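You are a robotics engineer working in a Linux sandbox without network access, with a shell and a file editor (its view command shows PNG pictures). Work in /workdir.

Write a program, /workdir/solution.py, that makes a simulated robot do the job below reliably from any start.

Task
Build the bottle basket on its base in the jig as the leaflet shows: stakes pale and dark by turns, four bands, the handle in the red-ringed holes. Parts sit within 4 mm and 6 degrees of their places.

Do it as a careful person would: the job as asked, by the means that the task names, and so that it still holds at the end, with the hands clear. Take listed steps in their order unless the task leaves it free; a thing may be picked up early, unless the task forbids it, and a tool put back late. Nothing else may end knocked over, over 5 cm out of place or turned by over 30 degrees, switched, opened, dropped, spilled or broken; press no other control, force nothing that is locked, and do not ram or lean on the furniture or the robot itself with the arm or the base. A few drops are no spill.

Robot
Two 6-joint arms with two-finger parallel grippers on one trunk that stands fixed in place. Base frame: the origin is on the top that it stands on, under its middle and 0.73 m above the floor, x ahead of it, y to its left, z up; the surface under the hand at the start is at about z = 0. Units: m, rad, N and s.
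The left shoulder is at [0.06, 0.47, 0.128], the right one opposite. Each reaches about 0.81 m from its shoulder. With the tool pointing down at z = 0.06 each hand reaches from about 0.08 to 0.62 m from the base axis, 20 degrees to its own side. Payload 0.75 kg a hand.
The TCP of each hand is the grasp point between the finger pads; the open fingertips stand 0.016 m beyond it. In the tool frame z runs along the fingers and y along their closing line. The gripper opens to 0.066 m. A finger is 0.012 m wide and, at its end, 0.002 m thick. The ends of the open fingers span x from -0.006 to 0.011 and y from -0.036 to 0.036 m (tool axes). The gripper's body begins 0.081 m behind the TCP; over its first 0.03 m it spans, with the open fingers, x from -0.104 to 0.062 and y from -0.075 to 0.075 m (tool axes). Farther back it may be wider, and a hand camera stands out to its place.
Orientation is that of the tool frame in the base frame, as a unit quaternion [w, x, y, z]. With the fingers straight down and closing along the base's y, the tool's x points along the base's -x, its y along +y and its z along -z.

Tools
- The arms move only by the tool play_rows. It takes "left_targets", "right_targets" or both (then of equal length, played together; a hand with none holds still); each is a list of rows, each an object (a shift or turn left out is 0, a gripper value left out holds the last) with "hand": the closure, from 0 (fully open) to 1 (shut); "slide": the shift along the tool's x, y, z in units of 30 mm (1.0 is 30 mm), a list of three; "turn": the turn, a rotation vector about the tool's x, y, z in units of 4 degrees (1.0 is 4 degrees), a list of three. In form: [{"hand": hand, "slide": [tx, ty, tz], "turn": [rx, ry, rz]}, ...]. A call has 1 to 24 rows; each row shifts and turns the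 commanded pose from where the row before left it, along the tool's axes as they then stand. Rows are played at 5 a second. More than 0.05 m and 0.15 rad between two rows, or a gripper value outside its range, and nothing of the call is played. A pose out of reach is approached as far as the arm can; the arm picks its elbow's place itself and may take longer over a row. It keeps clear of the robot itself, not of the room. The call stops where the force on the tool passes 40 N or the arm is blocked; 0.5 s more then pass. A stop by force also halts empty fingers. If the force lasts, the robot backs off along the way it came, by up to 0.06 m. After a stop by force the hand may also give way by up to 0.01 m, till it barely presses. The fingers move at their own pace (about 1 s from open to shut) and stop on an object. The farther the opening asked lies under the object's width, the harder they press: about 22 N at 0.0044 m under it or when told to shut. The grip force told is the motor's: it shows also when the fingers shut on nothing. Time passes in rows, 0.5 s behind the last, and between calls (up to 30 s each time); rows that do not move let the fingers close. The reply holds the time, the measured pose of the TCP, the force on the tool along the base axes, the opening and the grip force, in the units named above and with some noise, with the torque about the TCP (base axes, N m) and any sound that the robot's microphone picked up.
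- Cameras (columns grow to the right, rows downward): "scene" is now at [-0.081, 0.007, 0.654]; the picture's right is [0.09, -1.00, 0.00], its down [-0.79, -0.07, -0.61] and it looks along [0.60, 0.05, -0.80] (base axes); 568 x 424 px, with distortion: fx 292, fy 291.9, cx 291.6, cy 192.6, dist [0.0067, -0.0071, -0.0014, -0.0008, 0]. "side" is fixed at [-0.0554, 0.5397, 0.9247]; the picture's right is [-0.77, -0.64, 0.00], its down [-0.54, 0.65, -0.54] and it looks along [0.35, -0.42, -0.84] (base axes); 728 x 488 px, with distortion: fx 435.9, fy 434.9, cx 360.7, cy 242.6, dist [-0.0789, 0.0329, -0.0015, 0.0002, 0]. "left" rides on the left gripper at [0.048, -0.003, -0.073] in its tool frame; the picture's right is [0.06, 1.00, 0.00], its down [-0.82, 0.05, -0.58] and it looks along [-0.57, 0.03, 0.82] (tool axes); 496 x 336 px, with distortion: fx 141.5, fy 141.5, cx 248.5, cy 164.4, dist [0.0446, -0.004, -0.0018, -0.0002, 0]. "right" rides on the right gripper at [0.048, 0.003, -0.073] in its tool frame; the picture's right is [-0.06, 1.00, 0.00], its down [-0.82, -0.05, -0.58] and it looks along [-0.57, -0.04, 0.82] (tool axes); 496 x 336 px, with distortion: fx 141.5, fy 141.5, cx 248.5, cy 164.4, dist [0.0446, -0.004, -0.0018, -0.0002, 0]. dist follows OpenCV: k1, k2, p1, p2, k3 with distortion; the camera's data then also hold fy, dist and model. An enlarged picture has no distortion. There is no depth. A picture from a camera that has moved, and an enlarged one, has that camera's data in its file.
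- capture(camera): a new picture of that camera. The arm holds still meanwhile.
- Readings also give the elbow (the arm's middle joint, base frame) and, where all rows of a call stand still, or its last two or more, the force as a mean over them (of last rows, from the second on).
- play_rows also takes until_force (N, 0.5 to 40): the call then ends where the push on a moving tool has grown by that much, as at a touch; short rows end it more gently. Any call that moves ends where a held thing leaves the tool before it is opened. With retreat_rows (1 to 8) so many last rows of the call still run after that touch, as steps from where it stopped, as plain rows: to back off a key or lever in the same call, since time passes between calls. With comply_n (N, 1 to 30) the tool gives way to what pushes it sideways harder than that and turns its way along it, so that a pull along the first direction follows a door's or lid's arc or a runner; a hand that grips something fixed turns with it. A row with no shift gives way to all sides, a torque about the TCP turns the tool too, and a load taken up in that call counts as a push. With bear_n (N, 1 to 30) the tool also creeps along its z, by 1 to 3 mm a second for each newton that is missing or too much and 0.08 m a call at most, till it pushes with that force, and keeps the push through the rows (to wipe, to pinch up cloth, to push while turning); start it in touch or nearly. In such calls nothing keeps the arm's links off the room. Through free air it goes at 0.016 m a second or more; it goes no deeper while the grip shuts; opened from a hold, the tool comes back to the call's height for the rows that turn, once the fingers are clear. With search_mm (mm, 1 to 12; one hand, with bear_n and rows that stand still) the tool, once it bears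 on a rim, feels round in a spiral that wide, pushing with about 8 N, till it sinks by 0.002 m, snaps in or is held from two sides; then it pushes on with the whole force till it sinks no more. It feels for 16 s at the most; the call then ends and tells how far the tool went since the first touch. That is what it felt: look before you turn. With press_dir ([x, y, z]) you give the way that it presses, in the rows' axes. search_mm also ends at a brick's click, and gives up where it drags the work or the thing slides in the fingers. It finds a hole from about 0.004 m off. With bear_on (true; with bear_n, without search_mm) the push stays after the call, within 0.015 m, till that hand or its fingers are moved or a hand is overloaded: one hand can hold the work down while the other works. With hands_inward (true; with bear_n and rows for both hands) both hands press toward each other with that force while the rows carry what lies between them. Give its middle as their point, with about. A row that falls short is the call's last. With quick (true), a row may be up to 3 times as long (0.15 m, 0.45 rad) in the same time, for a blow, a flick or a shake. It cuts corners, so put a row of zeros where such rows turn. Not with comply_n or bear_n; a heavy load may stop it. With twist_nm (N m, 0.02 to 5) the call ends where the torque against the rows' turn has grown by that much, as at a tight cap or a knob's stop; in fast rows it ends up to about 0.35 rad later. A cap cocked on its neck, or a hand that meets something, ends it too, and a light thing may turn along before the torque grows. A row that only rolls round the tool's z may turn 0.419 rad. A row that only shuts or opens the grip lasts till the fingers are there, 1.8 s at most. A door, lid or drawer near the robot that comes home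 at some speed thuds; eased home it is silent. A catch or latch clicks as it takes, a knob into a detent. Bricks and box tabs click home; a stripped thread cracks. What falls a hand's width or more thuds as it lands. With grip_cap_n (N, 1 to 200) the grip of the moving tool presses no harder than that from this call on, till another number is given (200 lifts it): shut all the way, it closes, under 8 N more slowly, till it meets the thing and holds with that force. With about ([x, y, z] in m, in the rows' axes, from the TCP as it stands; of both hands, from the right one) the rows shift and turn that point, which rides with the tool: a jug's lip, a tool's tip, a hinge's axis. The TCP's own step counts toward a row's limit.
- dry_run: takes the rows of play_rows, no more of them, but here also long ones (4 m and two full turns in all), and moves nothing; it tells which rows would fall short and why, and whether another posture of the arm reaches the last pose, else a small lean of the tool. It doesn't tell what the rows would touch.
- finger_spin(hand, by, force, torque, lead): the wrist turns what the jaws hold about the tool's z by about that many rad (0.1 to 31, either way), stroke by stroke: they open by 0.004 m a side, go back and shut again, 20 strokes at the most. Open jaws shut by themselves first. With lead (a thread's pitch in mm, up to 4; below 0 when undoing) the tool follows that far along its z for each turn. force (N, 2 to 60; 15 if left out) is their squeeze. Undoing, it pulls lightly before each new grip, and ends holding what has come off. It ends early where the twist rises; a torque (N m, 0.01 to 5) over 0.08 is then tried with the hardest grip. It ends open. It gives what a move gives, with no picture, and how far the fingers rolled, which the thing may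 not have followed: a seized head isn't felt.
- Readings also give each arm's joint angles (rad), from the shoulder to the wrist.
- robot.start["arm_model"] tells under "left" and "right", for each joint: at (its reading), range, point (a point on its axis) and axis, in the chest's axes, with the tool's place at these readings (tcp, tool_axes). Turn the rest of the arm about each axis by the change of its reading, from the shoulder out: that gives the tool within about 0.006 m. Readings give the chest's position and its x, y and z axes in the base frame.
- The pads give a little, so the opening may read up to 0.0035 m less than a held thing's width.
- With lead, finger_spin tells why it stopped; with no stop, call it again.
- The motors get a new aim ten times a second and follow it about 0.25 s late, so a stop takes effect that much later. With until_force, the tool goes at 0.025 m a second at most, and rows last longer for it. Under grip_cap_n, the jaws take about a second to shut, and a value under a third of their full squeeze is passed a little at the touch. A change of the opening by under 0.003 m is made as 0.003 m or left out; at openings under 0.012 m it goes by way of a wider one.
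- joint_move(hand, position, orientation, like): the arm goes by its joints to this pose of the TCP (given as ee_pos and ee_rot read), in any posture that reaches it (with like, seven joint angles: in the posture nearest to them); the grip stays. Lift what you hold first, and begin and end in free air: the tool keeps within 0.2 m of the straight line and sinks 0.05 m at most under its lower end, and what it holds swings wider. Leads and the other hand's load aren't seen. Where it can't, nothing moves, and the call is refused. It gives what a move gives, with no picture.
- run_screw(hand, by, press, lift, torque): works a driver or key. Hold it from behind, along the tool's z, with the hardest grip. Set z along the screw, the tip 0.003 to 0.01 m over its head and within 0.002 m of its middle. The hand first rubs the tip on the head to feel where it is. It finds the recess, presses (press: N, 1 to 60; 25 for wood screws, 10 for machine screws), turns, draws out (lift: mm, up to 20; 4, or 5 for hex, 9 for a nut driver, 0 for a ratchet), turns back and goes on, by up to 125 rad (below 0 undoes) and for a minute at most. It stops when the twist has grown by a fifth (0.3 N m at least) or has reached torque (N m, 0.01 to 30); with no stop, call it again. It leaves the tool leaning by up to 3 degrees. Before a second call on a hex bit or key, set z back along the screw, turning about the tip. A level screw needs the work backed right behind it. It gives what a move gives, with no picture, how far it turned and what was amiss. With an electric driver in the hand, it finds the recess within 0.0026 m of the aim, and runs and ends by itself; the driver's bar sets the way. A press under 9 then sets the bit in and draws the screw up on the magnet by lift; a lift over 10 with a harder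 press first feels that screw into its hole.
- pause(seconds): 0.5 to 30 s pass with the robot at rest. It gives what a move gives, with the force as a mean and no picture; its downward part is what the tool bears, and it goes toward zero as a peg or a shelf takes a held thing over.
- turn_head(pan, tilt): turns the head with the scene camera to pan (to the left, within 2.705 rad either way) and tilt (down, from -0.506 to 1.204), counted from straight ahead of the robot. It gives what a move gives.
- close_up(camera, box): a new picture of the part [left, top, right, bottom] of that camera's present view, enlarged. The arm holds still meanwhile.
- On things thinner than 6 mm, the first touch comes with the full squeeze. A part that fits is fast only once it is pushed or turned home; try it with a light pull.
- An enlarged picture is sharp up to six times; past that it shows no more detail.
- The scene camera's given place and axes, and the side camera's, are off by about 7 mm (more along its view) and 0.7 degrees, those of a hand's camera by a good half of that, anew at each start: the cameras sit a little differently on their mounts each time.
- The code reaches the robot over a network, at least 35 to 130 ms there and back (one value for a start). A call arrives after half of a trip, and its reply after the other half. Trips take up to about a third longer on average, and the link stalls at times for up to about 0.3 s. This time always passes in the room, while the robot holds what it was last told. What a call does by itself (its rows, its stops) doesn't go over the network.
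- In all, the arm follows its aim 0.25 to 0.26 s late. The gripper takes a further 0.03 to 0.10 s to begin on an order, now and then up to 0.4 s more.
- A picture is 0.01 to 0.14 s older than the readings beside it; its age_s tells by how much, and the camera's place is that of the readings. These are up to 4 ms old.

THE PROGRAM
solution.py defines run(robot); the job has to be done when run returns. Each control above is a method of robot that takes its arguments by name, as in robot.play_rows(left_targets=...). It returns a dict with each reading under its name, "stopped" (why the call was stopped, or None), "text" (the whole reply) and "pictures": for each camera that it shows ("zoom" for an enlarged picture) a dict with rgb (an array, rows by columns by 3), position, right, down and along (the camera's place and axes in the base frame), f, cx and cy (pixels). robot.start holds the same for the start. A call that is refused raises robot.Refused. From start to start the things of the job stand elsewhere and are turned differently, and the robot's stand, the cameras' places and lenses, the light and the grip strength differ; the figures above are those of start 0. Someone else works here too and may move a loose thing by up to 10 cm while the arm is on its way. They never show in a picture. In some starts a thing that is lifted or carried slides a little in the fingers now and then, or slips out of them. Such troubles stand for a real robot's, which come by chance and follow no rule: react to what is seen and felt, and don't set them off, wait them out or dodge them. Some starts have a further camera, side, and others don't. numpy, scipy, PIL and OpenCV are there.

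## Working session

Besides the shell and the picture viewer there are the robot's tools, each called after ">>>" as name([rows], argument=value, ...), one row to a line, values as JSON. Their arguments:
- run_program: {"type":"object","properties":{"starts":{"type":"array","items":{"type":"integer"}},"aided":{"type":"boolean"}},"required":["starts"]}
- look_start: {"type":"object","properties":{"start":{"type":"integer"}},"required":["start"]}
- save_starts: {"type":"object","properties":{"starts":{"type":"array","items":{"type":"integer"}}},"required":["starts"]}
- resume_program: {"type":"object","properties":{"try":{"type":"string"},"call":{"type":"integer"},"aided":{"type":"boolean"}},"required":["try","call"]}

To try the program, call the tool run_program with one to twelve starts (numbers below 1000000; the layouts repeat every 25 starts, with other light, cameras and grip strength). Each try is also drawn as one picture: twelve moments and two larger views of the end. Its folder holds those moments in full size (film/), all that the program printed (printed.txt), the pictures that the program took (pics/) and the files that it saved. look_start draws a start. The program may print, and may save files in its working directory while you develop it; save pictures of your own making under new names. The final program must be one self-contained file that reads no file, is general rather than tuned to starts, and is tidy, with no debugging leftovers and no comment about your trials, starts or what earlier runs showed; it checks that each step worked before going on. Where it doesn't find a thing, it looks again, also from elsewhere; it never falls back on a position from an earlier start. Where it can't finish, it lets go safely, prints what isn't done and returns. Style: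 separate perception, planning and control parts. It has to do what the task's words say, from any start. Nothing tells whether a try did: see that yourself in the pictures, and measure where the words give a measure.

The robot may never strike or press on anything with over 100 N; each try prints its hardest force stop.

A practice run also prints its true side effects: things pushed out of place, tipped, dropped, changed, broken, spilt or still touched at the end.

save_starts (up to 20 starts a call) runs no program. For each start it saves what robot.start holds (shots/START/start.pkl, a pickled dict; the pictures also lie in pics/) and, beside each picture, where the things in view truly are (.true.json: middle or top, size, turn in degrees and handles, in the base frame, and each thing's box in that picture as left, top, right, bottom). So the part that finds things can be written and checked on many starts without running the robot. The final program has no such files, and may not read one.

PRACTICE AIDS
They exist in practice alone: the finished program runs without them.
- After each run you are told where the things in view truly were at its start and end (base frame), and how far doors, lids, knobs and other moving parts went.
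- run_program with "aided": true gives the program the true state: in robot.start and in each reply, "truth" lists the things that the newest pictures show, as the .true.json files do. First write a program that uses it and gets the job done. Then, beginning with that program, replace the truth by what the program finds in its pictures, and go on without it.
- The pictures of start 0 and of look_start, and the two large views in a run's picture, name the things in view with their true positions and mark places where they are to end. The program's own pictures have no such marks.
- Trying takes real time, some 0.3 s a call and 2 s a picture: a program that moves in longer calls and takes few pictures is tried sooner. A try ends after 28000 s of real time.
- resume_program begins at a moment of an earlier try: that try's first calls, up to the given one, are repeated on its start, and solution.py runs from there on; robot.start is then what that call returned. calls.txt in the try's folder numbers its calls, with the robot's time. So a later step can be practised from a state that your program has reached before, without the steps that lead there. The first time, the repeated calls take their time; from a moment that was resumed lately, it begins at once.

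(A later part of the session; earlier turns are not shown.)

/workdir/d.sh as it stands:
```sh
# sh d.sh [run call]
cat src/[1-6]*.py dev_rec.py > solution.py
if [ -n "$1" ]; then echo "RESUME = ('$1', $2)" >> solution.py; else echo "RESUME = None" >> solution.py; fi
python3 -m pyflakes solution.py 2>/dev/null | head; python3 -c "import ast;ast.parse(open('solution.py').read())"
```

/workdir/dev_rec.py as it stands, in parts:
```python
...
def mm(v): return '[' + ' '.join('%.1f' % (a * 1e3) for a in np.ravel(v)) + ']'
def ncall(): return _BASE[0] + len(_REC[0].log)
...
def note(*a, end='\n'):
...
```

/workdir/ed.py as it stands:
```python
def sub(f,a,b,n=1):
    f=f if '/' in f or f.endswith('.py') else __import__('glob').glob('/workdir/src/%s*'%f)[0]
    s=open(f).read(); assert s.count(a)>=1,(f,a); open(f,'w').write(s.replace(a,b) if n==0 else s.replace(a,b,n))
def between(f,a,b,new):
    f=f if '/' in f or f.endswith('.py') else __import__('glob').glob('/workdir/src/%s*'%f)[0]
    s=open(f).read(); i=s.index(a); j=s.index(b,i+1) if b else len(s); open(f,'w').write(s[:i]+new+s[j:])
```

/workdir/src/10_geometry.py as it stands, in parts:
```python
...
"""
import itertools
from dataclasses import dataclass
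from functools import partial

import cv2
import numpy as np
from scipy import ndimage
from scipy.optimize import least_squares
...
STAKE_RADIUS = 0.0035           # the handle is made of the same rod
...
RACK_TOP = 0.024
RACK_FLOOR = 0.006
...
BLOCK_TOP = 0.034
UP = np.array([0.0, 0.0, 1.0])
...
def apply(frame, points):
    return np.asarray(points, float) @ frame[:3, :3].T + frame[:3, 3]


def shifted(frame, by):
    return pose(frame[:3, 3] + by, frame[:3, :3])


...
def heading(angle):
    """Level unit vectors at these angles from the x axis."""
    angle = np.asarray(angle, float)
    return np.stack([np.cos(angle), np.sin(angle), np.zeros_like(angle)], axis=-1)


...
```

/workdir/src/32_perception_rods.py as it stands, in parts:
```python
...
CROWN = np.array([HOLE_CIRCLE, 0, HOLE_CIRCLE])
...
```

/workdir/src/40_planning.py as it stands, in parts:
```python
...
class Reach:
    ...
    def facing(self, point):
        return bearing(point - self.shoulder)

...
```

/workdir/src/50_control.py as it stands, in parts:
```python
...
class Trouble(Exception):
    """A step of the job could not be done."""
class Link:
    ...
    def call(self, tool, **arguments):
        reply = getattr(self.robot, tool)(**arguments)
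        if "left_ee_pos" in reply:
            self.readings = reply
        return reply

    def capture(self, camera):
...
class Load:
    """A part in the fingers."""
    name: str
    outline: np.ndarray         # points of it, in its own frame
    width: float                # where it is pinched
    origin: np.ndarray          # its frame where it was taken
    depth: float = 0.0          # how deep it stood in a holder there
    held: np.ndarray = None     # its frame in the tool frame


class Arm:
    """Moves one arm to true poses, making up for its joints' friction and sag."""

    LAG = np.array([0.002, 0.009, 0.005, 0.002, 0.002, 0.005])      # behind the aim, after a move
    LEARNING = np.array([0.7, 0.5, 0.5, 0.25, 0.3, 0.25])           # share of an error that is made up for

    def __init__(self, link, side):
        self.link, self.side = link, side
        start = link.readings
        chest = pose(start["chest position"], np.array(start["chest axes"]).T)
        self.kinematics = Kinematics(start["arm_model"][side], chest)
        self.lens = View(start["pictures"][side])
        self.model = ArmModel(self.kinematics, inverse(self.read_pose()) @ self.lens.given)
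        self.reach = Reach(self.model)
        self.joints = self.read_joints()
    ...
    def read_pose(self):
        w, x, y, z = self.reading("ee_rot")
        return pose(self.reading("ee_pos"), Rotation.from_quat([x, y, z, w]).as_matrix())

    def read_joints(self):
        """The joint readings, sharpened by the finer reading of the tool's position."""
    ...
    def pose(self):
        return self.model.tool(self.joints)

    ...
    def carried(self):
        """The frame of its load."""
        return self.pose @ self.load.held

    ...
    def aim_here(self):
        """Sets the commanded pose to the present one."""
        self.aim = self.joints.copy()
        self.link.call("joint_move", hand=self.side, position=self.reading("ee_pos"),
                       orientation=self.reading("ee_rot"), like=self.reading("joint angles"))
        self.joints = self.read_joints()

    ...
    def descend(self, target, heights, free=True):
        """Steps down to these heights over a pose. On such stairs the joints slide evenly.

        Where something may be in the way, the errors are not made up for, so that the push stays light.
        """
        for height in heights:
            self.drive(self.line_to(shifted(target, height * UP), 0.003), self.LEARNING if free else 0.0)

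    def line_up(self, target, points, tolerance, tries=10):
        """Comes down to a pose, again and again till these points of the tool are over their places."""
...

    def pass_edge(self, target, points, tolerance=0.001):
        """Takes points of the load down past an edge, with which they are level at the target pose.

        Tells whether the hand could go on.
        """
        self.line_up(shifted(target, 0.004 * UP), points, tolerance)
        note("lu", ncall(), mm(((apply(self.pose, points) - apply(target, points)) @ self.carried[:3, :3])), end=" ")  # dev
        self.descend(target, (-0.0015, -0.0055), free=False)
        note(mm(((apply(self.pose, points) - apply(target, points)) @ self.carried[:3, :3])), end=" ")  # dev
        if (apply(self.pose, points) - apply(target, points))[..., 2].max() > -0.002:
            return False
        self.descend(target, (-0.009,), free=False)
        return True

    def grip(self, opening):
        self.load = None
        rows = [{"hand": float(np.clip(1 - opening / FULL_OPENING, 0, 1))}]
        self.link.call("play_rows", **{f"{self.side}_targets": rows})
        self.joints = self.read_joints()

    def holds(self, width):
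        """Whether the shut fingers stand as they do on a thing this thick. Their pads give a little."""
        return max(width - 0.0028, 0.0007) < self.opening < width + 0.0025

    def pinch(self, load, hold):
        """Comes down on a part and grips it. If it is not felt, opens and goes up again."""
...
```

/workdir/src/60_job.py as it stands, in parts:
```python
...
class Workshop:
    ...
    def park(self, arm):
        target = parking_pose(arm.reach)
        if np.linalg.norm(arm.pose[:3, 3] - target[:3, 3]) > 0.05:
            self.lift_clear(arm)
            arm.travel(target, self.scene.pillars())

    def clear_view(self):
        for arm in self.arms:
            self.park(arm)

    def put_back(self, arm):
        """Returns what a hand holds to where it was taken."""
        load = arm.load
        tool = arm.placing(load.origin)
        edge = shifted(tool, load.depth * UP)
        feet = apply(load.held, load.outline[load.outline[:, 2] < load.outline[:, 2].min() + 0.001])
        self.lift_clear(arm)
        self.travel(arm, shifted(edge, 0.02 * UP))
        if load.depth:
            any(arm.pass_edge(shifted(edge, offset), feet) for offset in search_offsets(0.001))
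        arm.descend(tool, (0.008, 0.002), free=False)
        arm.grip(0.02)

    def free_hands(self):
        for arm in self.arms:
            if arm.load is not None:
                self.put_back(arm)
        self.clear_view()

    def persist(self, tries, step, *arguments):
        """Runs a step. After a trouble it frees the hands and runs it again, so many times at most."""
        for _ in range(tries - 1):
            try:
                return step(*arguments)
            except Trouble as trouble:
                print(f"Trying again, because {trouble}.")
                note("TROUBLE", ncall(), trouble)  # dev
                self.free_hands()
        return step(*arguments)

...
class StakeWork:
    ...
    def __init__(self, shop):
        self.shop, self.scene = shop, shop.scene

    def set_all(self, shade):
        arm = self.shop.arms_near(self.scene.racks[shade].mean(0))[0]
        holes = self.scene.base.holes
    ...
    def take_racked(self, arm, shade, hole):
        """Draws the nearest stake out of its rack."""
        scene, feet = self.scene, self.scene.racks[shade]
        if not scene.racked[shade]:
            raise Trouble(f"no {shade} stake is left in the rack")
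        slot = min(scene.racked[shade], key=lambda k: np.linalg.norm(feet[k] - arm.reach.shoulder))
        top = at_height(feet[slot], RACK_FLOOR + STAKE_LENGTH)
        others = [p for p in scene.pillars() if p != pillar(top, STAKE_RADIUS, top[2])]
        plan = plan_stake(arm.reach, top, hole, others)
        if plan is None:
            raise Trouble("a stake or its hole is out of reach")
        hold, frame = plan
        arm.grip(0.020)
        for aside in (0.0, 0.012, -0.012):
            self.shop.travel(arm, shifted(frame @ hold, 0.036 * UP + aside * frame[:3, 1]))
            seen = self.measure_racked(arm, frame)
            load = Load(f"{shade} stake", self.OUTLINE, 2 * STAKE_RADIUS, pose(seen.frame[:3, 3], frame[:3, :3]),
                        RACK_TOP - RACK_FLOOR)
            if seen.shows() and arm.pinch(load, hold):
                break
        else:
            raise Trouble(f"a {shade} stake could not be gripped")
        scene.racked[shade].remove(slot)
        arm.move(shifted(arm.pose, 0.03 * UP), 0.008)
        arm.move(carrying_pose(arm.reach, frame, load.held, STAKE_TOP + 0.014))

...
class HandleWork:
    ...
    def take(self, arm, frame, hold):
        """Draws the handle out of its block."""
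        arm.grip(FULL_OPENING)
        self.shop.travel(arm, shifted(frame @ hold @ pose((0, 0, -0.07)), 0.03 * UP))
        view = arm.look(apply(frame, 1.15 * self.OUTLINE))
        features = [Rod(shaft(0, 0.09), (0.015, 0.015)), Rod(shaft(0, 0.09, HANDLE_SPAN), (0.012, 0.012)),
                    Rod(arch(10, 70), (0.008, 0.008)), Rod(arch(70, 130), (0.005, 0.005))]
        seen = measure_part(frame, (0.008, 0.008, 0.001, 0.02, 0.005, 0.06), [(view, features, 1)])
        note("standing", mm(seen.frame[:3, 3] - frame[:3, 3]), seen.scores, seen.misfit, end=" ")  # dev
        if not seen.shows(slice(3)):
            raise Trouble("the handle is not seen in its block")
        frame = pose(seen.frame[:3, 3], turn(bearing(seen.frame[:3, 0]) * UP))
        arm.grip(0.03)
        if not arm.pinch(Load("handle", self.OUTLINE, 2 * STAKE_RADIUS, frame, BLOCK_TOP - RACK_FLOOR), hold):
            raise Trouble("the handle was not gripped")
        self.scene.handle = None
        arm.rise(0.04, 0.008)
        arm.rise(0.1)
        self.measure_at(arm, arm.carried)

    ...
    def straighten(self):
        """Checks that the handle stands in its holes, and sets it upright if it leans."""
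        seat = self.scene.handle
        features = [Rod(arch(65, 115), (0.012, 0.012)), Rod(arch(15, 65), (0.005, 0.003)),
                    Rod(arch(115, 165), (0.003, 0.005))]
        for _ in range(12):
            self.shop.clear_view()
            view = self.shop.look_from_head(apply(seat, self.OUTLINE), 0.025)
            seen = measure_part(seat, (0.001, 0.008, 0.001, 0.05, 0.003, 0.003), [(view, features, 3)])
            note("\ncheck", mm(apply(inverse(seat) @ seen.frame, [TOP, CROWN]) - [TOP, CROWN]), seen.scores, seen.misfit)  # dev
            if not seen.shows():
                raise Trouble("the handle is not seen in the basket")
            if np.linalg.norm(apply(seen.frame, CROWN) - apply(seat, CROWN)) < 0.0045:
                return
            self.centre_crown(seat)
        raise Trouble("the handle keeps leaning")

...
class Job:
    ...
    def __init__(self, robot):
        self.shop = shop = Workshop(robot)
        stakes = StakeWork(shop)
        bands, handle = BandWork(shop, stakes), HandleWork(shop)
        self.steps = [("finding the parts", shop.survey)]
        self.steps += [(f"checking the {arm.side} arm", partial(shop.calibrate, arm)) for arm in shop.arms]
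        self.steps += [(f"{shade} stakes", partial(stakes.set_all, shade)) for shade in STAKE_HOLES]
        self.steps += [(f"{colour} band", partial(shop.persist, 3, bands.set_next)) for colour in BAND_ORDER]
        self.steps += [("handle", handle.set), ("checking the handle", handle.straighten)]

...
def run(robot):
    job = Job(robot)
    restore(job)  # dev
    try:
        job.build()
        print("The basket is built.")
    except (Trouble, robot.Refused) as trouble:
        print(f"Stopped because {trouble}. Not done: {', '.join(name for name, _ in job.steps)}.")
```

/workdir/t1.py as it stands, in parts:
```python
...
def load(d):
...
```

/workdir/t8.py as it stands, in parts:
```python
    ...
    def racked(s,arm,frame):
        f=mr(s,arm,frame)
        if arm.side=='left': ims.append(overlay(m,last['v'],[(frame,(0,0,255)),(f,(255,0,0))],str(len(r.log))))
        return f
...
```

View /workdir/v/a.png

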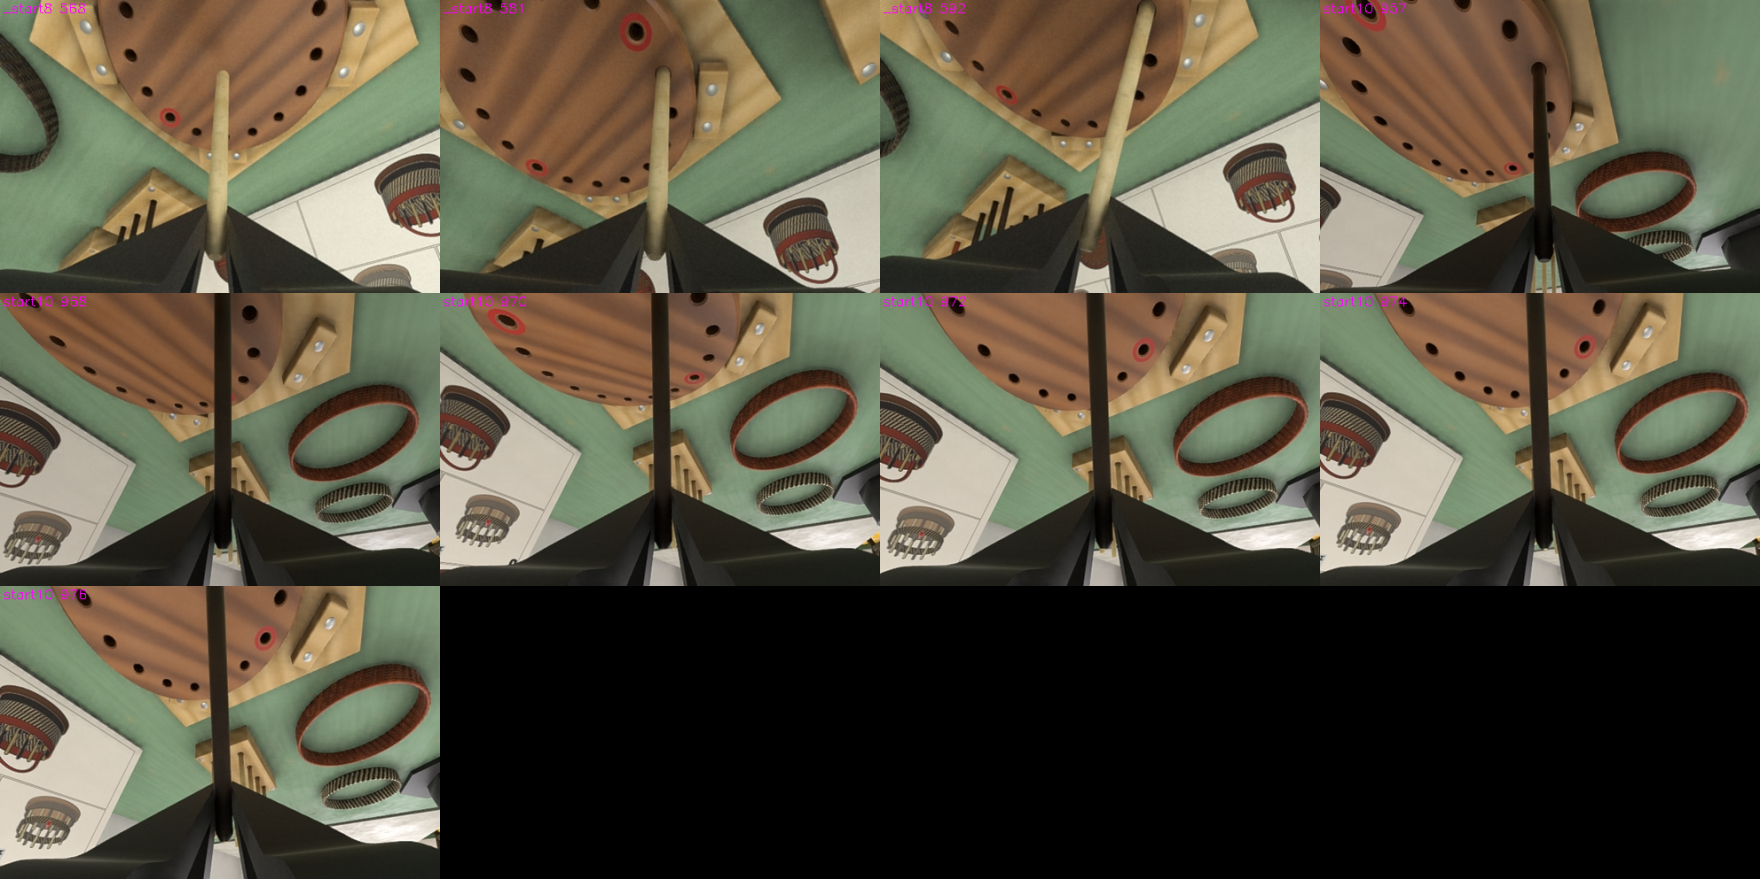

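```bash
cd /workdir && cp -r src old/src_v4 && python3 - <<'EOF'
from ed import *
between('50','    def pass_edge(','    def grip(','''    def pass_edge(self, target, points, tolerance=0.001):
        """Takes points of the load down past an edge, with which they are level at the target pose.

        Tells whether the hand could go on.
        """
        def depth():
            return (apply(target, points) - apply(self.pose, points))[..., 2].min()

        target = shifted(target, -self.SWING * heading(self.reach.facing(target[:3, 3])))
        self.line_up(shifted(target, 0.005 * UP), points, tolerance)
        note("lu", ncall(), mm(((apply(self.pose, points) - apply(target, points)) @ self.carried[:3, :3])), end=" ")  # dev
        self.descend(target, (-0.0045, -0.009), free=False)
        if 0.002 < depth() < 0.006:
            self.descend(target, (-0.013,), free=False)
        note(mm(((apply(self.pose, points) - apply(target, points)) @ self.carried[:3, :3])), end=" ")  # dev
        return depth() > 0.004

    def feel_down(self):
        """Lowers the hand till it meets something."""
        rows = [{"slide": (self.read_pose()[:3, :3].T @ -UP / 3).tolist()}] * 24
        self.link.call("play_rows", until_force=8, **{f"{self.side}_targets": rows})
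        self.joints = self.read_joints()
        self.aim_here()

''')
sub('50','''    LEARNING = np.array([0.7, 0.5, 0.5, 0.25, 0.3, 0.25])           # share of an error that is made up for
''','''    LEARNING = np.array([0.7, 0.5, 0.5, 0.25, 0.3, 0.25])           # share of an error that is made up for
    SWING = 0.002               # outward, of a load on its way down, as the wrist moves ahead of the elbow
''')
sub('50','''        reply = getattr(self.robot, tool)(**arguments)
''','''        try:
            reply = getattr(self.robot, tool)(**arguments)
        except self.robot.Refused as refusal:
            raise Trouble(f"{tool} was refused ({refusal})") from refusal
''')
sub('50','''    held: np.ndarray = None     # its frame in the tool frame
''','''    returned: Callable = None   # notes that it is back there
    held: np.ndarray = None     # its frame in the tool frame
''')
sub('10','''import itertools
from dataclasses import dataclass
from functools import partial
''','''import itertools
from collections import Counter
from contextlib import suppress
from dataclasses import dataclass
from functools import partial
from typing import Callable
''')
sub('60','''        arm.descend(tool, (0.008, 0.002), free=False)
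        arm.grip(0.02)
''','''        arm.descend(tool, (0.008, 0.002), free=False)
        arm.grip(0.02)
        if load.returned is not None:
            load.returned()
''')
sub('60','''    def persist(self''','''    def give_up(self):
        """Lets go of what the hands hold without dropping it, and takes them away."""
        with suppress(Trouble):
            self.free_hands()
        for arm in self.arms:
            with suppress(Trouble):
                if arm.load is not None:
                    arm.feel_down()
                    arm.grip(0.02)
                self.park(arm)

    def persist(self''')
sub('60','''        self.shop, self.scene = shop, shop.scene

    def set_all''','''        self.shop, self.scene = shop, shop.scene
        self.failures = Counter()       # by shade and place in the rack

    def set_all''')
sub('60','''        slot = min(scene.racked[shade], key=lambda k: np.linalg.norm(feet[k] - arm.reach.shoulder))
''','''        slot = min(scene.racked[shade],
                   key=lambda k: (self.failures[shade, k], np.linalg.norm(feet[k] - arm.reach.shoulder)))
        self.failures[shade, slot] += 1
''')
sub('60','''                        RACK_TOP - RACK_FLOOR)
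''','''                        RACK_TOP - RACK_FLOOR, partial(scene.racked[shade].add, slot))
''')
sub('60','''        self.failures = Counter()       # by shade and place in the rack''','''        self.attempts = Counter()       # by shade and place in the rack''')
sub('60','self.failures[','self.attempts[',0)
sub('60','''        if not arm.pinch(Load("handle", self.OUTLINE, 2 * STAKE_RADIUS, frame, BLOCK_TOP - RACK_FLOOR), hold):
''','''        load = Load("handle", self.OUTLINE, 2 * STAKE_RADIUS, frame, BLOCK_TOP - RACK_FLOOR,
                    partial(setattr, self.scene, "handle", frame))
        if not arm.pinch(load, hold):
''')
sub('60','''        for _ in range(12):
            self.shop.clear_view()''','''        for tolerance in np.linspace(0.0038, 0.007, 14):
            self.shop.clear_view()''')
sub('60','apply(seat, CROWN)) < 0.0045','apply(seat, CROWN)) < tolerance')
sub('60','''("handle", handle.set), ("checking the handle", handle.straighten)]''','''("handle", partial(shop.persist, 3, handle.set)),
                       ("checking the handle", partial(shop.persist, 2, handle.straighten))]''')
sub('60','''    except (Trouble, robot.Refused) as trouble:
''','''    except Trouble as trouble:
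        job.shop.give_up()
''')
EOF
sh d.sh
```

```text
(no output)
```

>>> run_program(starts=[25,26,28,29,30,31,36,37,38,40,41,42], aided=true)

```text
start 25: the program ran to its end; ended at 1478 s after 1315 calls; force stops 0; side effects: none; picture: runs/031_start25/film.png
truly, at the start (base frame, m): pale stake middle [0.4, 0.311, 0.069], turned -90.0 degrees; pale stake middle [0.44, 0.311, 0.069], turned -90.0 degrees; pale stake middle [0.4, 0.277, 0.069], turned -90.0 degrees; pale stake middle [0.44, 0.277, 0.069], turned -90.0 degrees; pale stake middle [0.4, 0.243, 0.069], turned -90.0 degrees; pale stake middle [0.441, 0.242, 0.069], turned -90.0 degrees; pale stake middle [0.399, 0.208, 0.069], turned -90.0 degrees; pale stake middle [0.44, 0.209, 0.069], turned -90.0 degrees; dark stake middle [0.4, -0.091, 0.069], turned -90.0 degrees; dark stake middle [0.44, -0.091, 0.069], turned -90.0 degrees; dark stake middle [0.4, -0.125, 0.069], turned -90.0 degrees; dark stake middle [0.44, -0.125, 0.069], turned -90.0 degrees; dark stake middle [0.4, -0.159, 0.069], turned -90.0 degrees; dark stake middle [0.44, -0.159, 0.069], turned -90.0 degrees; black woven band middle [0.164, -0.105, 0.012], turned -83.0 degrees; striped woven band middle [0.273, 0.474, 0.012], turned 179.0 degrees
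truly, at the end (base frame, m): pale stake middle [0.378, 0.007, 0.073], turned -102.0 degrees; pale stake middle [0.409, 0.082, 0.073], turned -130.0 degrees; pale stake middle [0.408, 0.041, 0.073], turned -92.0 degrees; pale stake middle [0.302, 0.038, 0.073], turned -150.0 degrees; pale stake middle [0.334, 0.007, 0.073], turned -84.0 degrees; pale stake middle [0.302, 0.082, 0.073], turned -88.0 degrees; pale stake middle [0.377, 0.111, 0.073], turned -97.0 degrees; pale stake middle [0.334, 0.112, 0.073], turned -108.0 degrees; dark stake middle [0.397, 0.02, 0.073], turned -81.0 degrees; dark stake middle [0.315, 0.019, 0.073], turned -70.0 degrees; dark stake middle [0.413, 0.062, 0.073], turned -106.0 degrees; dark stake middle [0.298, 0.061, 0.073], turned -68.0 degrees; dark stake middle [0.396, 0.101, 0.073], turned -46.0 degrees; dark stake middle [0.315, 0.102, 0.073], turned -67.0 degrees; black woven band middle [0.355, 0.058, 0.038], turned -151.0 degrees; striped woven band middle [0.355, 0.059, 0.086], turned -117.0 degrees
Trying again, because the handle keeps leaning.
The basket is built.

MISS=15 AGAIN=8 nudge=4 crown=17 TROUBLE=1 calls 1315

start 26: the program ran to its end; ended at 1027 s after 905 calls; force stops 0; side effects: none; picture: runs/031_start26/film.png
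truly, at the start (base frame, m): pale stake middle [0.4, 0.211, 0.069], turned -90.0 degrees; pale stake middle [0.44, 0.211, 0.069], turned -90.0 degrees; pale stake middle [0.4, 0.177, 0.069], turned -90.0 degrees; pale stake middle [0.44, 0.177, 0.069], turned -90.0 degrees; pale stake middle [0.4, 0.143, 0.069], turned -90.0 degrees; pale stake middle [0.441, 0.142, 0.069], turned -90.0 degrees; pale stake middle [0.399, 0.108, 0.069], turned -90.0 degrees; pale stake middle [0.44, 0.109, 0.069], turned -90.0 degrees; dark stake middle [0.4, -0.191, 0.069], turned -90.0 degrees; dark stake middle [0.44, -0.191, 0.069], turned -90.0 degrees; dark stake middle [0.4, -0.225, 0.069], turned -90.0 degrees; dark stake middle [0.44, -0.225, 0.069], turned -90.0 degrees; dark stake middle [0.4, -0.259, 0.069], turned -90.0 degrees; dark stake middle [0.44, -0.259, 0.069], turned -90.0 degrees; black woven band middle [0.267, -0.244, 0.012], turned -125.0 degrees; striped woven band middle [0.234, 0.38, 0.012], turned 168.0 degrees
truly, at the end (base frame, m): pale stake middle [0.375, -0.093, 0.073], turned -117.0 degrees; pale stake middle [0.333, -0.092, 0.073], turned -74.0 degrees; pale stake middle [0.409, -0.063, 0.073], turned -36.0 degrees; pale stake middle [0.301, -0.062, 0.073], turned -126.0 degrees; pale stake middle [0.409, -0.018, 0.073], turned -69.0 degrees; pale stake middle [0.302, -0.018, 0.073], turned -71.0 degrees; pale stake middle [0.375, 0.012, 0.073], turned -98.0 degrees; pale stake middle [0.333, 0.012, 0.073], turned -104.0 degrees; dark stake middle [0.396, -0.081, 0.073], turned -86.0 degrees; dark stake middle [0.314, -0.081, 0.073], turned -77.0 degrees; dark stake middle [0.413, -0.041, 0.073], turned -84.0 degrees; dark stake middle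 [0.297, -0.04, 0.073], turned -74.0 degrees; dark stake middle [0.396, 0.001, 0.073], turned -22.0 degrees; dark stake middle [0.314, 0.001, 0.073], turned -72.0 degrees; black woven band middle [0.356, -0.042, 0.038], turned -152.0 degrees; striped woven band middle [0.356, -0.043, 0.086], turned -103.0 degrees
The basket is built.

MISS=11 AGAIN=8 nudge=4 calls 905

start 28: the program ran to its end; ended at 1148 s after 1061 calls; force stops 0; side effects: none; picture: runs/031_start28/film.png
truly, at the start (base frame, m): pale stake middle [0.4, 0.311, 0.069], turned -90.0 degrees; pale stake middle [0.44, 0.311, 0.069], turned -90.0 degrees; pale stake middle [0.4, 0.277, 0.069], turned -90.0 degrees; pale stake middle [0.44, 0.277, 0.069], turned -90.0 degrees; pale stake middle [0.4, 0.243, 0.069], turned -90.0 degrees; pale stake middle [0.441, 0.242, 0.069], turned -90.0 degrees; pale stake middle [0.399, 0.208, 0.069], turned -90.0 degrees; pale stake middle [0.44, 0.209, 0.069], turned -90.0 degrees; dark stake middle [0.4, -0.091, 0.069], turned -90.0 degrees; dark stake middle [0.44, -0.091, 0.069], turned -90.0 degrees; dark stake middle [0.4, -0.125, 0.069], turned -90.0 degrees; dark stake middle [0.44, -0.125, 0.069], turned -90.0 degrees; dark stake middle [0.4, -0.159, 0.069], turned -90.0 degrees; dark stake middle [0.44, -0.159, 0.069], turned -90.0 degrees; black woven band middle [0.147, -0.041, 0.012], turned -74.0 degrees; striped woven band middle [0.242, 0.463, 0.012], turned 166.0 degrees
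truly, at the end (base frame, m): pale stake middle [0.377, 0.007, 0.073], turned -103.0 degrees; pale stake middle [0.333, 0.112, 0.073], turned -135.0 degrees; pale stake middle [0.408, 0.04, 0.073], turned -67.0 degrees; pale stake middle [0.301, 0.038, 0.073], turned -151.0 degrees; pale stake middle [0.333, 0.006, 0.073], turned -81.0 degrees; pale stake middle [0.377, 0.114, 0.073], turned -115.0 degrees; pale stake middle [0.408, 0.083, 0.073], turned -103.0 degrees; pale stake middle [0.301, 0.082, 0.073], turned -79.0 degrees; dark stake middle [0.396, 0.019, 0.073], turned -81.0 degrees; dark stake middle [0.314, 0.02, 0.073], turned -72.0 degrees; dark stake middle [0.412, 0.061, 0.073], turned -106.0 degrees; dark stake middle [0.298, 0.058, 0.073], turned -70.0 degrees; dark stake middle [0.395, 0.101, 0.073], turned -43.0 degrees; dark stake middle [0.313, 0.101, 0.073], turned -65.0 degrees; black woven band middle [0.353, 0.059, 0.038], turned -147.0 degrees; striped woven band middle [0.356, 0.06, 0.086], turned -132.0 degrees
Trying again, because a pale stake could not be gripped.
Trying again, because a pale stake could not be gripped.
The basket is built.

MISS=16 TROUBLE=2 AGAIN=6 nudge=3 crown=1 calls 1061

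start 29: the program ran to its end; ended at 506 s after 452 calls; force stops 0; side effects: none; picture: runs/031_start29/film.png
truly, at the start (base frame, m): pale stake middle [0.4, 0.311, 0.069], turned -90.0 degrees; pale stake middle [0.44, 0.311, 0.069], turned -90.0 degrees; pale stake middle [0.4, 0.277, 0.069], turned -90.0 degrees; pale stake middle [0.44, 0.277, 0.069], turned -90.0 degrees; pale stake middle [0.4, 0.243, 0.069], turned -90.0 degrees; pale stake middle [0.441, 0.242, 0.069], turned -90.0 degrees; pale stake middle [0.399, 0.208, 0.069], turned -90.0 degrees; pale stake middle [0.44, 0.209, 0.069], turned -90.0 degrees; dark stake middle [0.4, -0.091, 0.069], turned -90.0 degrees; dark stake middle [0.44, -0.091, 0.069], turned -90.0 degrees; dark stake middle [0.4, -0.125, 0.069], turned -90.0 degrees; dark stake middle [0.44, -0.125, 0.069], turned -90.0 degrees; dark stake middle [0.4, -0.159, 0.069], turned -90.0 degrees; dark stake middle [0.44, -0.159, 0.069], turned -90.0 degrees; black woven band middle [0.201, -0.137, 0.012], turned 109.0 degrees; striped woven band middle [0.334, 0.48, 0.012], turned -124.0 degrees
truly, at the end (base frame, m): pale stake middle [0.4, 0.311, 0.069], turned -90.0 degrees; pale stake middle [0.44, 0.311, 0.069], turned -90.0 degrees; pale stake middle [0.4, 0.277, 0.069], turned -90.0 degrees; pale stake middle [0.44, 0.277, 0.069], turned -90.0 degrees; pale stake middle [0.4, 0.243, 0.069], turned -90.0 degrees; pale stake middle [0.441, 0.242, 0.069], turned -90.0 degrees; pale stake middle [0.399, 0.208, 0.069], turned -90.0 degrees; pale stake middle [0.44, 0.209, 0.069], turned -90.0 degrees; dark stake middle [0.396, 0.019, 0.073], turned -81.0 degrees; dark stake middle [0.314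, 0.019, 0.073], turned -72.0 degrees; dark stake middle [0.413, 0.06, 0.073], turned -108.0 degrees; dark stake middle [0.297, 0.06, 0.073], turned -69.0 degrees; dark stake middle [0.54, 0.09, 0.004], turned -14.0 degrees; dark stake middle [0.314, 0.101, 0.073], turned -68.0 degrees; black woven band middle [0.201, -0.137, 0.012], turned 109.0 degrees; striped woven band middle [0.334, 0.48, 0.012], turned -124.0 degrees
Trying again, because no dark stake is left in the rack.
Trying again, because no dark stake is left in the rack.
Stopped because no dark stake is left in the rack. Not done: dark stakes, pale stakes, black band, striped band, striped band, red band, handle, checking the handle.

MISS=15 TROUBLE=2 calls 452

start 30: the program ran to its end; ended at 902 s after 839 calls; force stops 0; side effects: none; picture: runs/031_start30/film.png
truly, at the start (base frame, m): pale stake middle [0.4, 0.311, 0.069], turned -90.0 degrees; pale stake middle [0.44, 0.311, 0.069], turned -90.0 degrees; pale stake middle [0.4, 0.277, 0.069], turned -90.0 degrees; pale stake middle [0.44, 0.277, 0.069], turned -90.0 degrees; pale stake middle [0.4, 0.243, 0.069], turned -90.0 degrees; pale stake middle [0.441, 0.242, 0.069], turned -90.0 degrees; pale stake middle [0.399, 0.208, 0.069], turned -90.0 degrees; pale stake middle [0.44, 0.209, 0.069], turned -90.0 degrees; dark stake middle [0.4, -0.091, 0.069], turned -90.0 degrees; dark stake middle [0.44, -0.091, 0.069], turned -90.0 degrees; dark stake middle [0.4, -0.125, 0.069], turned -90.0 degrees; dark stake middle [0.44, -0.125, 0.069], turned -90.0 degrees; dark stake middle [0.4, -0.159, 0.069], turned -90.0 degrees; dark stake middle [0.44, -0.159, 0.069], turned -90.0 degrees; black woven band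 middle [0.234, -0.124, 0.012], turned -109.0 degrees; striped woven band middle [0.273, 0.515, 0.012], turned 21.0 degrees
truly, at the end (base frame, m): pale stake middle [0.377, 0.007, 0.073], turned -102.0 degrees; pale stake middle [0.44, 0.311, 0.069], turned -90.0 degrees; pale stake middle [0.406, 0.04, 0.073], turned -96.0 degrees; pale stake middle [0.301, 0.038, 0.073], turned -150.0 degrees; pale stake middle [0.332, 0.007, 0.073], turned -85.0 degrees; pale stake middle [0.378, 0.112, 0.073], turned -96.0 degrees; pale stake middle [0.408, 0.083, 0.073], turned -99.0 degrees; pale stake middle [0.301, 0.083, 0.073], turned -84.0 degrees; dark stake middle [0.396, 0.019, 0.073], turned -80.0 degrees; dark stake middle [0.314, 0.019, 0.073], turned -72.0 degrees; dark stake middle [0.413, 0.06, 0.073], turned -107.0 degrees; dark stake middle [0.297, 0.061, 0.073], turned -71.0 degrees; dark stake middle [0.396, 0.101, 0.073], turned -43.0 degrees; dark stake middle [0.314, 0.101, 0.073], turned -20.0 degrees; black woven band middle [0.234, -0.124, 0.012], turned -109.0 degrees; striped woven band middle [0.273, 0.515, 0.012], turned 21.0 degrees
Trying again, because a pale stake could not be gripped.
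Trying again, because a pale stake could not be gripped.
Trying again, because a pale stake could not be gripped.
Stopped because a pale stake could not be gripped. Not done: pale stakes, black band, striped band, striped band, red band, handle, checking the handle.

MISS=27 AGAIN=3 TROUBLE=3 calls 839

start 31: the program ran to its end; ended at 1055 s after 959 calls; force stops 0; side effects: none; picture: runs/031_start31/film.png
truly, at the start (base frame, m): pale stake middle [0.4, 0.261, 0.069], turned -90.0 degrees; pale stake middle [0.44, 0.261, 0.069], turned -90.0 degrees; pale stake middle [0.4, 0.227, 0.069], turned -90.0 degrees; pale stake middle [0.44, 0.227, 0.069], turned -90.0 degrees; pale stake middle [0.4, 0.193, 0.069], turned -90.0 degrees; pale stake middle [0.441, 0.192, 0.069], turned -90.0 degrees; pale stake middle [0.399, 0.158, 0.069], turned -90.0 degrees; pale stake middle [0.44, 0.159, 0.069], turned -90.0 degrees; dark stake middle [0.4, -0.141, 0.069], turned -90.0 degrees; dark stake middle [0.44, -0.141, 0.069], turned -90.0 degrees; dark stake middle [0.4, -0.175, 0.069], turned -90.0 degrees; dark stake middle [0.44, -0.175, 0.069], turned -90.0 degrees; dark stake middle [0.4, -0.209, 0.069], turned -90.0 degrees; dark stake middle [0.44, -0.209, 0.069], turned -90.0 degrees; black woven band middle [0.141, -0.142, 0.012], turned 90.0 degrees; striped woven band middle [0.251, 0.396, 0.012], turned -175.0 degrees
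truly, at the end (base frame, m): pale stake middle [0.377, -0.043, 0.073], turned -93.0 degrees; pale stake middle [0.333, -0.044, 0.073], turned -114.0 degrees; pale stake middle [0.409, -0.012, 0.073], turned -67.0 degrees; pale stake middle [0.302, -0.012, 0.073], turned -123.0 degrees; pale stake middle [0.409, 0.032, 0.073], turned -110.0 degrees; pale stake middle [0.302, 0.032, 0.073], turned -72.0 degrees; pale stake middle [0.377, 0.061, 0.073], turned -98.0 degrees; pale stake middle [0.333, 0.064, 0.073], turned -112.0 degrees; dark stake middle [0.397, -0.029, 0.073], turned -83.0 degrees; dark stake middle [0.314, -0.031, 0.073], turned -73.0 degrees; dark stake middle [0.413, 0.01, 0.073], turned -81.0 degrees; dark stake middle [0.299, 0.008, 0.073], turned -72.0 degrees; dark stake middle [0.396, 0.049, 0.073], turned -49.0 degrees; dark stake middle [0.314, 0.051, 0.073], turned -59.0 degrees; black woven band middle [0.354, 0.009, 0.038], turned 18.0 degrees; striped woven band middle [0.355, 0.009, 0.086], turned -89.0 degrees
The basket is built.

MISS=11 AGAIN=7 nudge=3 crown=1 calls 959

start 36: the program ran to its end; ended at 1145 s after 990 calls; force stops 0; side effects: none; picture: runs/031_start36/film.png
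truly, at the start (base frame, m): pale stake middle [0.4, 0.311, 0.069], turned -90.0 degrees; pale stake middle [0.44, 0.311, 0.069], turned -90.0 degrees; pale stake middle [0.4, 0.277, 0.069], turned -90.0 degrees; pale stake middle [0.44, 0.277, 0.069], turned -90.0 degrees; pale stake middle [0.4, 0.243, 0.069], turned -90.0 degrees; pale stake middle [0.441, 0.242, 0.069], turned -90.0 degrees; pale stake middle [0.399, 0.208, 0.069], turned -90.0 degrees; pale stake middle [0.44, 0.209, 0.069], turned -90.0 degrees; dark stake middle [0.4, -0.091, 0.069], turned -90.0 degrees; dark stake middle [0.44, -0.091, 0.069], turned -90.0 degrees; dark stake middle [0.4, -0.125, 0.069], turned -90.0 degrees; dark stake middle [0.44, -0.125, 0.069], turned -90.0 degrees; dark stake middle [0.4, -0.159, 0.069], turned -90.0 degrees; dark stake middle [0.44, -0.159, 0.069], turned -90.0 degrees; black woven band middle [0.157, -0.08, 0.012], turned 19.0 degrees; striped woven band middle [0.341, 0.499, 0.012], turned -11.0 degrees
truly, at the end (base frame, m): pale stake middle [0.377, 0.006, 0.073], turned -103.0 degrees; pale stake middle [0.41, 0.081, 0.073], turned -133.0 degrees; pale stake middle [0.409, 0.037, 0.073], turned -94.0 degrees; pale stake middle [0.302, 0.039, 0.073], turned -145.0 degrees; pale stake middle [0.333, 0.007, 0.073], turned -81.0 degrees; pale stake middle [0.303, 0.083, 0.073], turned -83.0 degrees; pale stake middle [0.376, 0.113, 0.073], turned -97.0 degrees; pale stake middle [0.334, 0.114, 0.073], turned -109.0 degrees; dark stake middle [0.396, 0.018, 0.073], turned -81.0 degrees; dark stake middle [0.314, 0.02, 0.073], turned -71.0 degrees; dark stake middle [0.414, 0.059, 0.073], turned -51.0 degrees; dark stake middle [0.298,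 0.061, 0.073], turned -70.0 degrees; dark stake middle [0.398, 0.1, 0.073], turned -44.0 degrees; dark stake middle [0.316, 0.102, 0.073], turned -19.0 degrees; black woven band middle [0.164, -0.092, 0.012], turned 30.0 degrees; striped woven band middle [0.341, 0.499, 0.012], turned -11.0 degrees
Trying again, because the black band is not seen clearly in the fingers.
Trying again, because the black band is not seen clearly in the fingers.
Stopped because the black band is not seen clearly in the fingers. Not done: black band, striped band, striped band, red band, handle, checking the handle.

MISS=22 nudge=4 AGAIN=12 TROUBLE=2 calls 990

start 37: the program ran to its end; ended at 969 s after 876 calls; force stops 0; side effects: none; picture: runs/031_start37/film.png
truly, at the start (base frame, m): pale stake middle [0.4, 0.311, 0.069], turned -90.0 degrees; pale stake middle [0.44, 0.311, 0.069], turned -90.0 degrees; pale stake middle [0.4, 0.277, 0.069], turned -90.0 degrees; pale stake middle [0.44, 0.277, 0.069], turned -90.0 degrees; pale stake middle [0.4, 0.243, 0.069], turned -90.0 degrees; pale stake middle [0.441, 0.242, 0.069], turned -90.0 degrees; pale stake middle [0.399, 0.208, 0.069], turned -90.0 degrees; pale stake middle [0.44, 0.209, 0.069], turned -90.0 degrees; dark stake middle [0.4, -0.091, 0.069], turned -90.0 degrees; dark stake middle [0.44, -0.091, 0.069], turned -90.0 degrees; dark stake middle [0.4, -0.125, 0.069], turned -90.0 degrees; dark stake middle [0.44, -0.125, 0.069], turned -90.0 degrees; dark stake middle [0.4, -0.159, 0.069], turned -90.0 degrees; dark stake middle [0.44, -0.159, 0.069], turned -90.0 degrees; black woven band middle [0.148, -0.061, 0.012], turned -113.0 degrees; striped woven band middle [0.354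, 0.453, 0.012], turned 150.0 degrees
truly, at the end (base frame, m): pale stake middle [0.377, 0.006, 0.073], turned -135.0 degrees; pale stake middle [0.409, 0.082, 0.073], turned -133.0 degrees; pale stake middle [0.407, 0.04, 0.073], turned -69.0 degrees; pale stake middle [0.377, 0.114, 0.073], turned -123.0 degrees; pale stake middle [0.333, 0.006, 0.073], turned -108.0 degrees; pale stake middle [0.304, 0.083, 0.073], turned -79.0 degrees; pale stake middle [0.302, 0.037, 0.073], turned -123.0 degrees; pale stake middle [0.333, 0.113, 0.073], turned -110.0 degrees; dark stake middle [0.396, 0.019, 0.073], turned -81.0 degrees; dark stake middle [0.314, 0.019, 0.073], turned -69.0 degrees; dark stake middle [0.413, 0.06, 0.073], turned -109.0 degrees; dark stake middle [0.299, 0.062, 0.073], turned -69.0 degrees; dark stake middle [0.396, 0.101, 0.073], turned -45.0 degrees; dark stake middle [0.316, 0.099, 0.073], turned -62.0 degrees; black woven band middle [0.154, -0.066, 0.012], turned -102.0 degrees; striped woven band middle [0.354, 0.453, 0.012], turned 150.0 degrees
Trying again, because the black band is not seen clearly in the fingers.
Trying again, because the black band is not seen clearly in the fingers.
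Stopped because the black band is not seen clearly in the fingers. Not done: black band, striped band, striped band, red band, handle, checking the handle.

MISS=18 AGAIN=14 nudge=2 TROUBLE=2 calls 876

start 38: the program ran to its end; ended at 1281 s after 1069 calls; force stops 0; side effects: none; picture: runs/031_start38/film.png
truly, at the start (base frame, m): pale stake middle [0.4, 0.311, 0.069], turned -90.0 degrees; pale stake middle [0.44, 0.311, 0.069], turned -90.0 degrees; pale stake middle [0.4, 0.277, 0.069], turned -90.0 degrees; pale stake middle [0.44, 0.277, 0.069], turned -90.0 degrees; pale stake middle [0.4, 0.243, 0.069], turned -90.0 degrees; pale stake middle [0.441, 0.242, 0.069], turned -90.0 degrees; pale stake middle [0.399, 0.208, 0.069], turned -90.0 degrees; pale stake middle [0.44, 0.209, 0.069], turned -90.0 degrees; dark stake middle [0.4, -0.091, 0.069], turned -90.0 degrees; dark stake middle [0.44, -0.091, 0.069], turned -90.0 degrees; dark stake middle [0.4, -0.125, 0.069], turned -90.0 degrees; dark stake middle [0.44, -0.125, 0.069], turned -90.0 degrees; dark stake middle [0.4, -0.159, 0.069], turned -90.0 degrees; dark stake middle [0.44, -0.159, 0.069], turned -90.0 degrees; black woven band middle [0.16, -0.016, 0.012], turned -105.0 degrees; striped woven band middle [0.355, 0.505, 0.012], turned -113.0 degrees
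truly, at the end (base frame, m): pale stake middle [0.377, 0.006, 0.073], turned -130.0 degrees; pale stake middle [0.409, 0.082, 0.073], turned -133.0 degrees; pale stake middle [0.406, 0.038, 0.073], turned -98.0 degrees; pale stake middle [0.301, 0.038, 0.073], turned -146.0 degrees; pale stake middle [0.333, 0.006, 0.073], turned -108.0 degrees; pale stake middle [0.301, 0.082, 0.073], turned -88.0 degrees; pale stake middle [0.375, 0.113, 0.073], turned -98.0 degrees; pale stake middle [0.333, 0.112, 0.073], turned -107.0 degrees; dark stake middle [0.395, 0.021, 0.073], turned -87.0 degrees; dark stake middle [0.314, 0.019, 0.073], turned -73.0 degrees; dark stake middle [0.411, 0.063, 0.073], turned -105.0 degrees; dark stake middle [0.297, 0.06, 0.073], turned -71.0 degrees; dark stake middle [0.396, 0.101, 0.073], turned -43.0 degrees; dark stake middle [0.314, 0.101, 0.073], turned -4.0 degrees; black woven band middle [0.354, 0.06, 0.038], turned -154.0 degrees; striped woven band middle [0.354, 0.059, 0.086], turned -120.0 degrees
Trying again, because the black band is not seen clearly in the fingers.
The basket is built.

MISS=8 AGAIN=11 nudge=6 TROUBLE=1 crown=7 calls 1069

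start 40: the program ran to its end; ended at 1049 s after 957 calls; force stops 0; side effects: none; picture: runs/031_start40/film.png
truly, at the start (base frame, m): pale stake middle [0.4, 0.311, 0.069], turned -90.0 degrees; pale stake middle [0.44, 0.311, 0.069], turned -90.0 degrees; pale stake middle [0.4, 0.277, 0.069], turned -90.0 degrees; pale stake middle [0.44, 0.277, 0.069], turned -90.0 degrees; pale stake middle [0.4, 0.243, 0.069], turned -90.0 degrees; pale stake middle [0.441, 0.242, 0.069], turned -90.0 degrees; pale stake middle [0.399, 0.208, 0.069], turned -90.0 degrees; pale stake middle [0.44, 0.209, 0.069], turned -90.0 degrees; dark stake middle [0.4, -0.091, 0.069], turned -90.0 degrees; dark stake middle [0.44, -0.091, 0.069], turned -90.0 degrees; dark stake middle [0.4, -0.125, 0.069], turned -90.0 degrees; dark stake middle [0.44, -0.125, 0.069], turned -90.0 degrees; dark stake middle [0.4, -0.159, 0.069], turned -90.0 degrees; dark stake middle [0.44, -0.159, 0.069], turned -90.0 degrees; black woven band middle [0.158, -0.097, 0.012], turned -60.0 degrees; striped woven band middle [0.288, 0.449, 0.012], turned -13.0 degrees
truly, at the end (base frame, m): pale stake middle [0.375, 0.008, 0.073], turned -105.0 degrees; pale stake middle [0.408, 0.082, 0.073], turned -134.0 degrees; pale stake middle [0.406, 0.038, 0.073], turned -92.0 degrees; pale stake middle [0.377, 0.113, 0.073], turned -124.0 degrees; pale stake middle [0.333, 0.007, 0.073], turned -83.0 degrees; pale stake middle [0.303, 0.082, 0.073], turned -81.0 degrees; pale stake middle [0.301, 0.038, 0.073], turned -121.0 degrees; pale stake middle [0.333, 0.113, 0.073], turned -97.0 degrees; dark stake middle [0.397, 0.021, 0.073], turned -83.0 degrees; dark stake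 middle [0.314, 0.019, 0.073], turned -71.0 degrees; dark stake middle [0.41, 0.06, 0.073], turned -103.0 degrees; dark stake middle [0.297, 0.06, 0.073], turned -69.0 degrees; dark stake middle [0.395, 0.101, 0.073], turned -44.0 degrees; dark stake middle [0.315, 0.099, 0.073], turned -63.0 degrees; black woven band middle [0.354, 0.059, 0.038], turned -127.0 degrees; striped woven band middle [0.353, 0.058, 0.086], turned 85.0 degrees
Trying again, because the striped band was not gripped.
The basket is built.

MISS=13 AGAIN=6 TROUBLE=1 nudge=2 calls 957

start 41: the program ran to its end; ended at 719 s after 675 calls; force stops 0; side effects: none; picture: runs/031_start41/film.png
truly, at the start (base frame, m): pale stake middle [0.35, 0.211, 0.069], turned -90.0 degrees; pale stake middle [0.39, 0.211, 0.069], turned -90.0 degrees; pale stake middle [0.35, 0.177, 0.069], turned -90.0 degrees; pale stake middle [0.39, 0.177, 0.069], turned -90.0 degrees; pale stake middle [0.35, 0.143, 0.069], turned -90.0 degrees; pale stake middle [0.391, 0.142, 0.069], turned -90.0 degrees; pale stake middle [0.349, 0.108, 0.069], turned -90.0 degrees; pale stake middle [0.39, 0.109, 0.069], turned -90.0 degrees; dark stake middle [0.35, -0.191, 0.069], turned -90.0 degrees; dark stake middle [0.39, -0.191, 0.069], turned -90.0 degrees; dark stake middle [0.35, -0.225, 0.069], turned -90.0 degrees; dark stake middle [0.39, -0.225, 0.069], turned -90.0 degrees; dark stake middle [0.35, -0.259, 0.069], turned -90.0 degrees; dark stake middle [0.39, -0.259, 0.069], turned -90.0 degrees; black woven band middle [0.088, -0.166, 0.012], turned 111.0 degrees; striped woven band middle [0.242, 0.356, 0.012], turned 122.0 degrees
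truly, at the end (base frame, m): pale stake middle [0.35, 0.211, 0.069], turned -90.0 degrees; pale stake middle [0.39, 0.211, 0.069], turned -90.0 degrees; pale stake middle [0.35, 0.177, 0.069], turned -90.0 degrees; pale stake middle [0.39, 0.177, 0.069], turned -90.0 degrees; pale stake middle [0.35, 0.143, 0.069], turned -90.0 degrees; pale stake middle [0.391, 0.142, 0.069], turned -90.0 degrees; pale stake middle [0.349, 0.108, 0.069], turned -90.0 degrees; pale stake middle [0.39, 0.109, 0.069], turned -90.0 degrees; dark stake middle [0.346, -0.082, 0.073], turned -82.0 degrees; dark stake middle [0.265, -0.08, 0.073], turned -73.0 degrees; dark stake middle [0.366, -0.039, 0.073], turned -75.0 degrees; dark stake middle [0.247, -0.031, 0.029], turned -40.0 degrees; dark stake middle [0.347, 0.0, 0.073], turned -47.0 degrees; dark stake middle [0.262, -0.001, 0.073], turned -60.0 degrees; black woven band middle [0.088, -0.166, 0.012], turned 111.0 degrees; striped woven band middle [0.242, 0.356, 0.012], turned 122.0 degrees
Trying again, because no dark stake is left in the rack.
Trying again, because no dark stake is left in the rack.
Stopped because no dark stake is left in the rack. Not done: dark stakes, pale stakes, black band, striped band, striped band, red band, handle, checking the handle.

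MISS=31 UNSEEN=1 TROUBLE=2 calls 675

start 42: the program ran to its end; ended at 1112 s after 987 calls; force stops 0; side effects: none; picture: runs/031_start42/film.png
truly, at the start (base frame, m): pale stake middle [0.4, 0.311, 0.069], turned -90.0 degrees; pale stake middle [0.44, 0.311, 0.069], turned -90.0 degrees; pale stake middle [0.4, 0.277, 0.069], turned -90.0 degrees; pale stake middle [0.44, 0.277, 0.069], turned -90.0 degrees; pale stake middle [0.4, 0.243, 0.069], turned -90.0 degrees; pale stake middle [0.441, 0.242, 0.069], turned -90.0 degrees; pale stake middle [0.399, 0.208, 0.069], turned -90.0 degrees; pale stake middle [0.44, 0.209, 0.069], turned -90.0 degrees; dark stake middle [0.4, -0.091, 0.069], turned -90.0 degrees; dark stake middle [0.44, -0.091, 0.069], turned -90.0 degrees; dark stake middle [0.4, -0.125, 0.069], turned -90.0 degrees; dark stake middle [0.44, -0.125, 0.069], turned -90.0 degrees; dark stake middle [0.4, -0.159, 0.069], turned -90.0 degrees; dark stake middle [0.44, -0.159, 0.069], turned -90.0 degrees; black woven band middle [0.176, -0.115, 0.012], turned -160.0 degrees; striped woven band middle [0.349, 0.423, 0.012], turned -174.0 degrees
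truly, at the end (base frame, m): pale stake middle [0.378, 0.007, 0.073], turned -102.0 degrees; pale stake middle [0.407, 0.084, 0.073], turned -131.0 degrees; pale stake middle [0.412, 0.041, 0.073], turned -66.0 degrees; pale stake middle [0.377, 0.112, 0.073], turned -127.0 degrees; pale stake middle [0.333, 0.006, 0.073], turned -79.0 degrees; pale stake middle [0.307, 0.077, 0.029], turned -120.0 degrees; pale stake middle [0.259, 0.01, 0.019], turned -40.0 degrees; pale stake middle [0.337, 0.115, 0.029], turned -148.0 degrees; dark stake middle [0.396, 0.02, 0.073], turned -87.0 degrees; dark stake middle [0.314, 0.018, 0.073], turned -70.0 degrees; dark stake middle [0.409, 0.064, 0.073], turned -103.0 degrees; dark stake middle [0.299, 0.061, 0.073], turned -73.0 degrees; dark stake middle [0.394, 0.102, 0.073], turned -37.0 degrees; dark stake middle [0.312, 0.1, 0.073], turned -24.0 degrees; black woven band middle [0.176, -0.115, 0.012], turned -160.0 degrees; striped woven band middle [0.349, 0.423, 0.012], turned -174.0 degrees
Trying again, because no pale stake is left in the rack.
Trying again, because no pale stake is left in the rack.
Stopped because no pale stake is left in the rack. Not done: pale stakes, black band, striped band, striped band, red band, handle, checking the handle.

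AGAIN=6 MISS=38 UNSEEN=2 TROUBLE=2 calls 987
```

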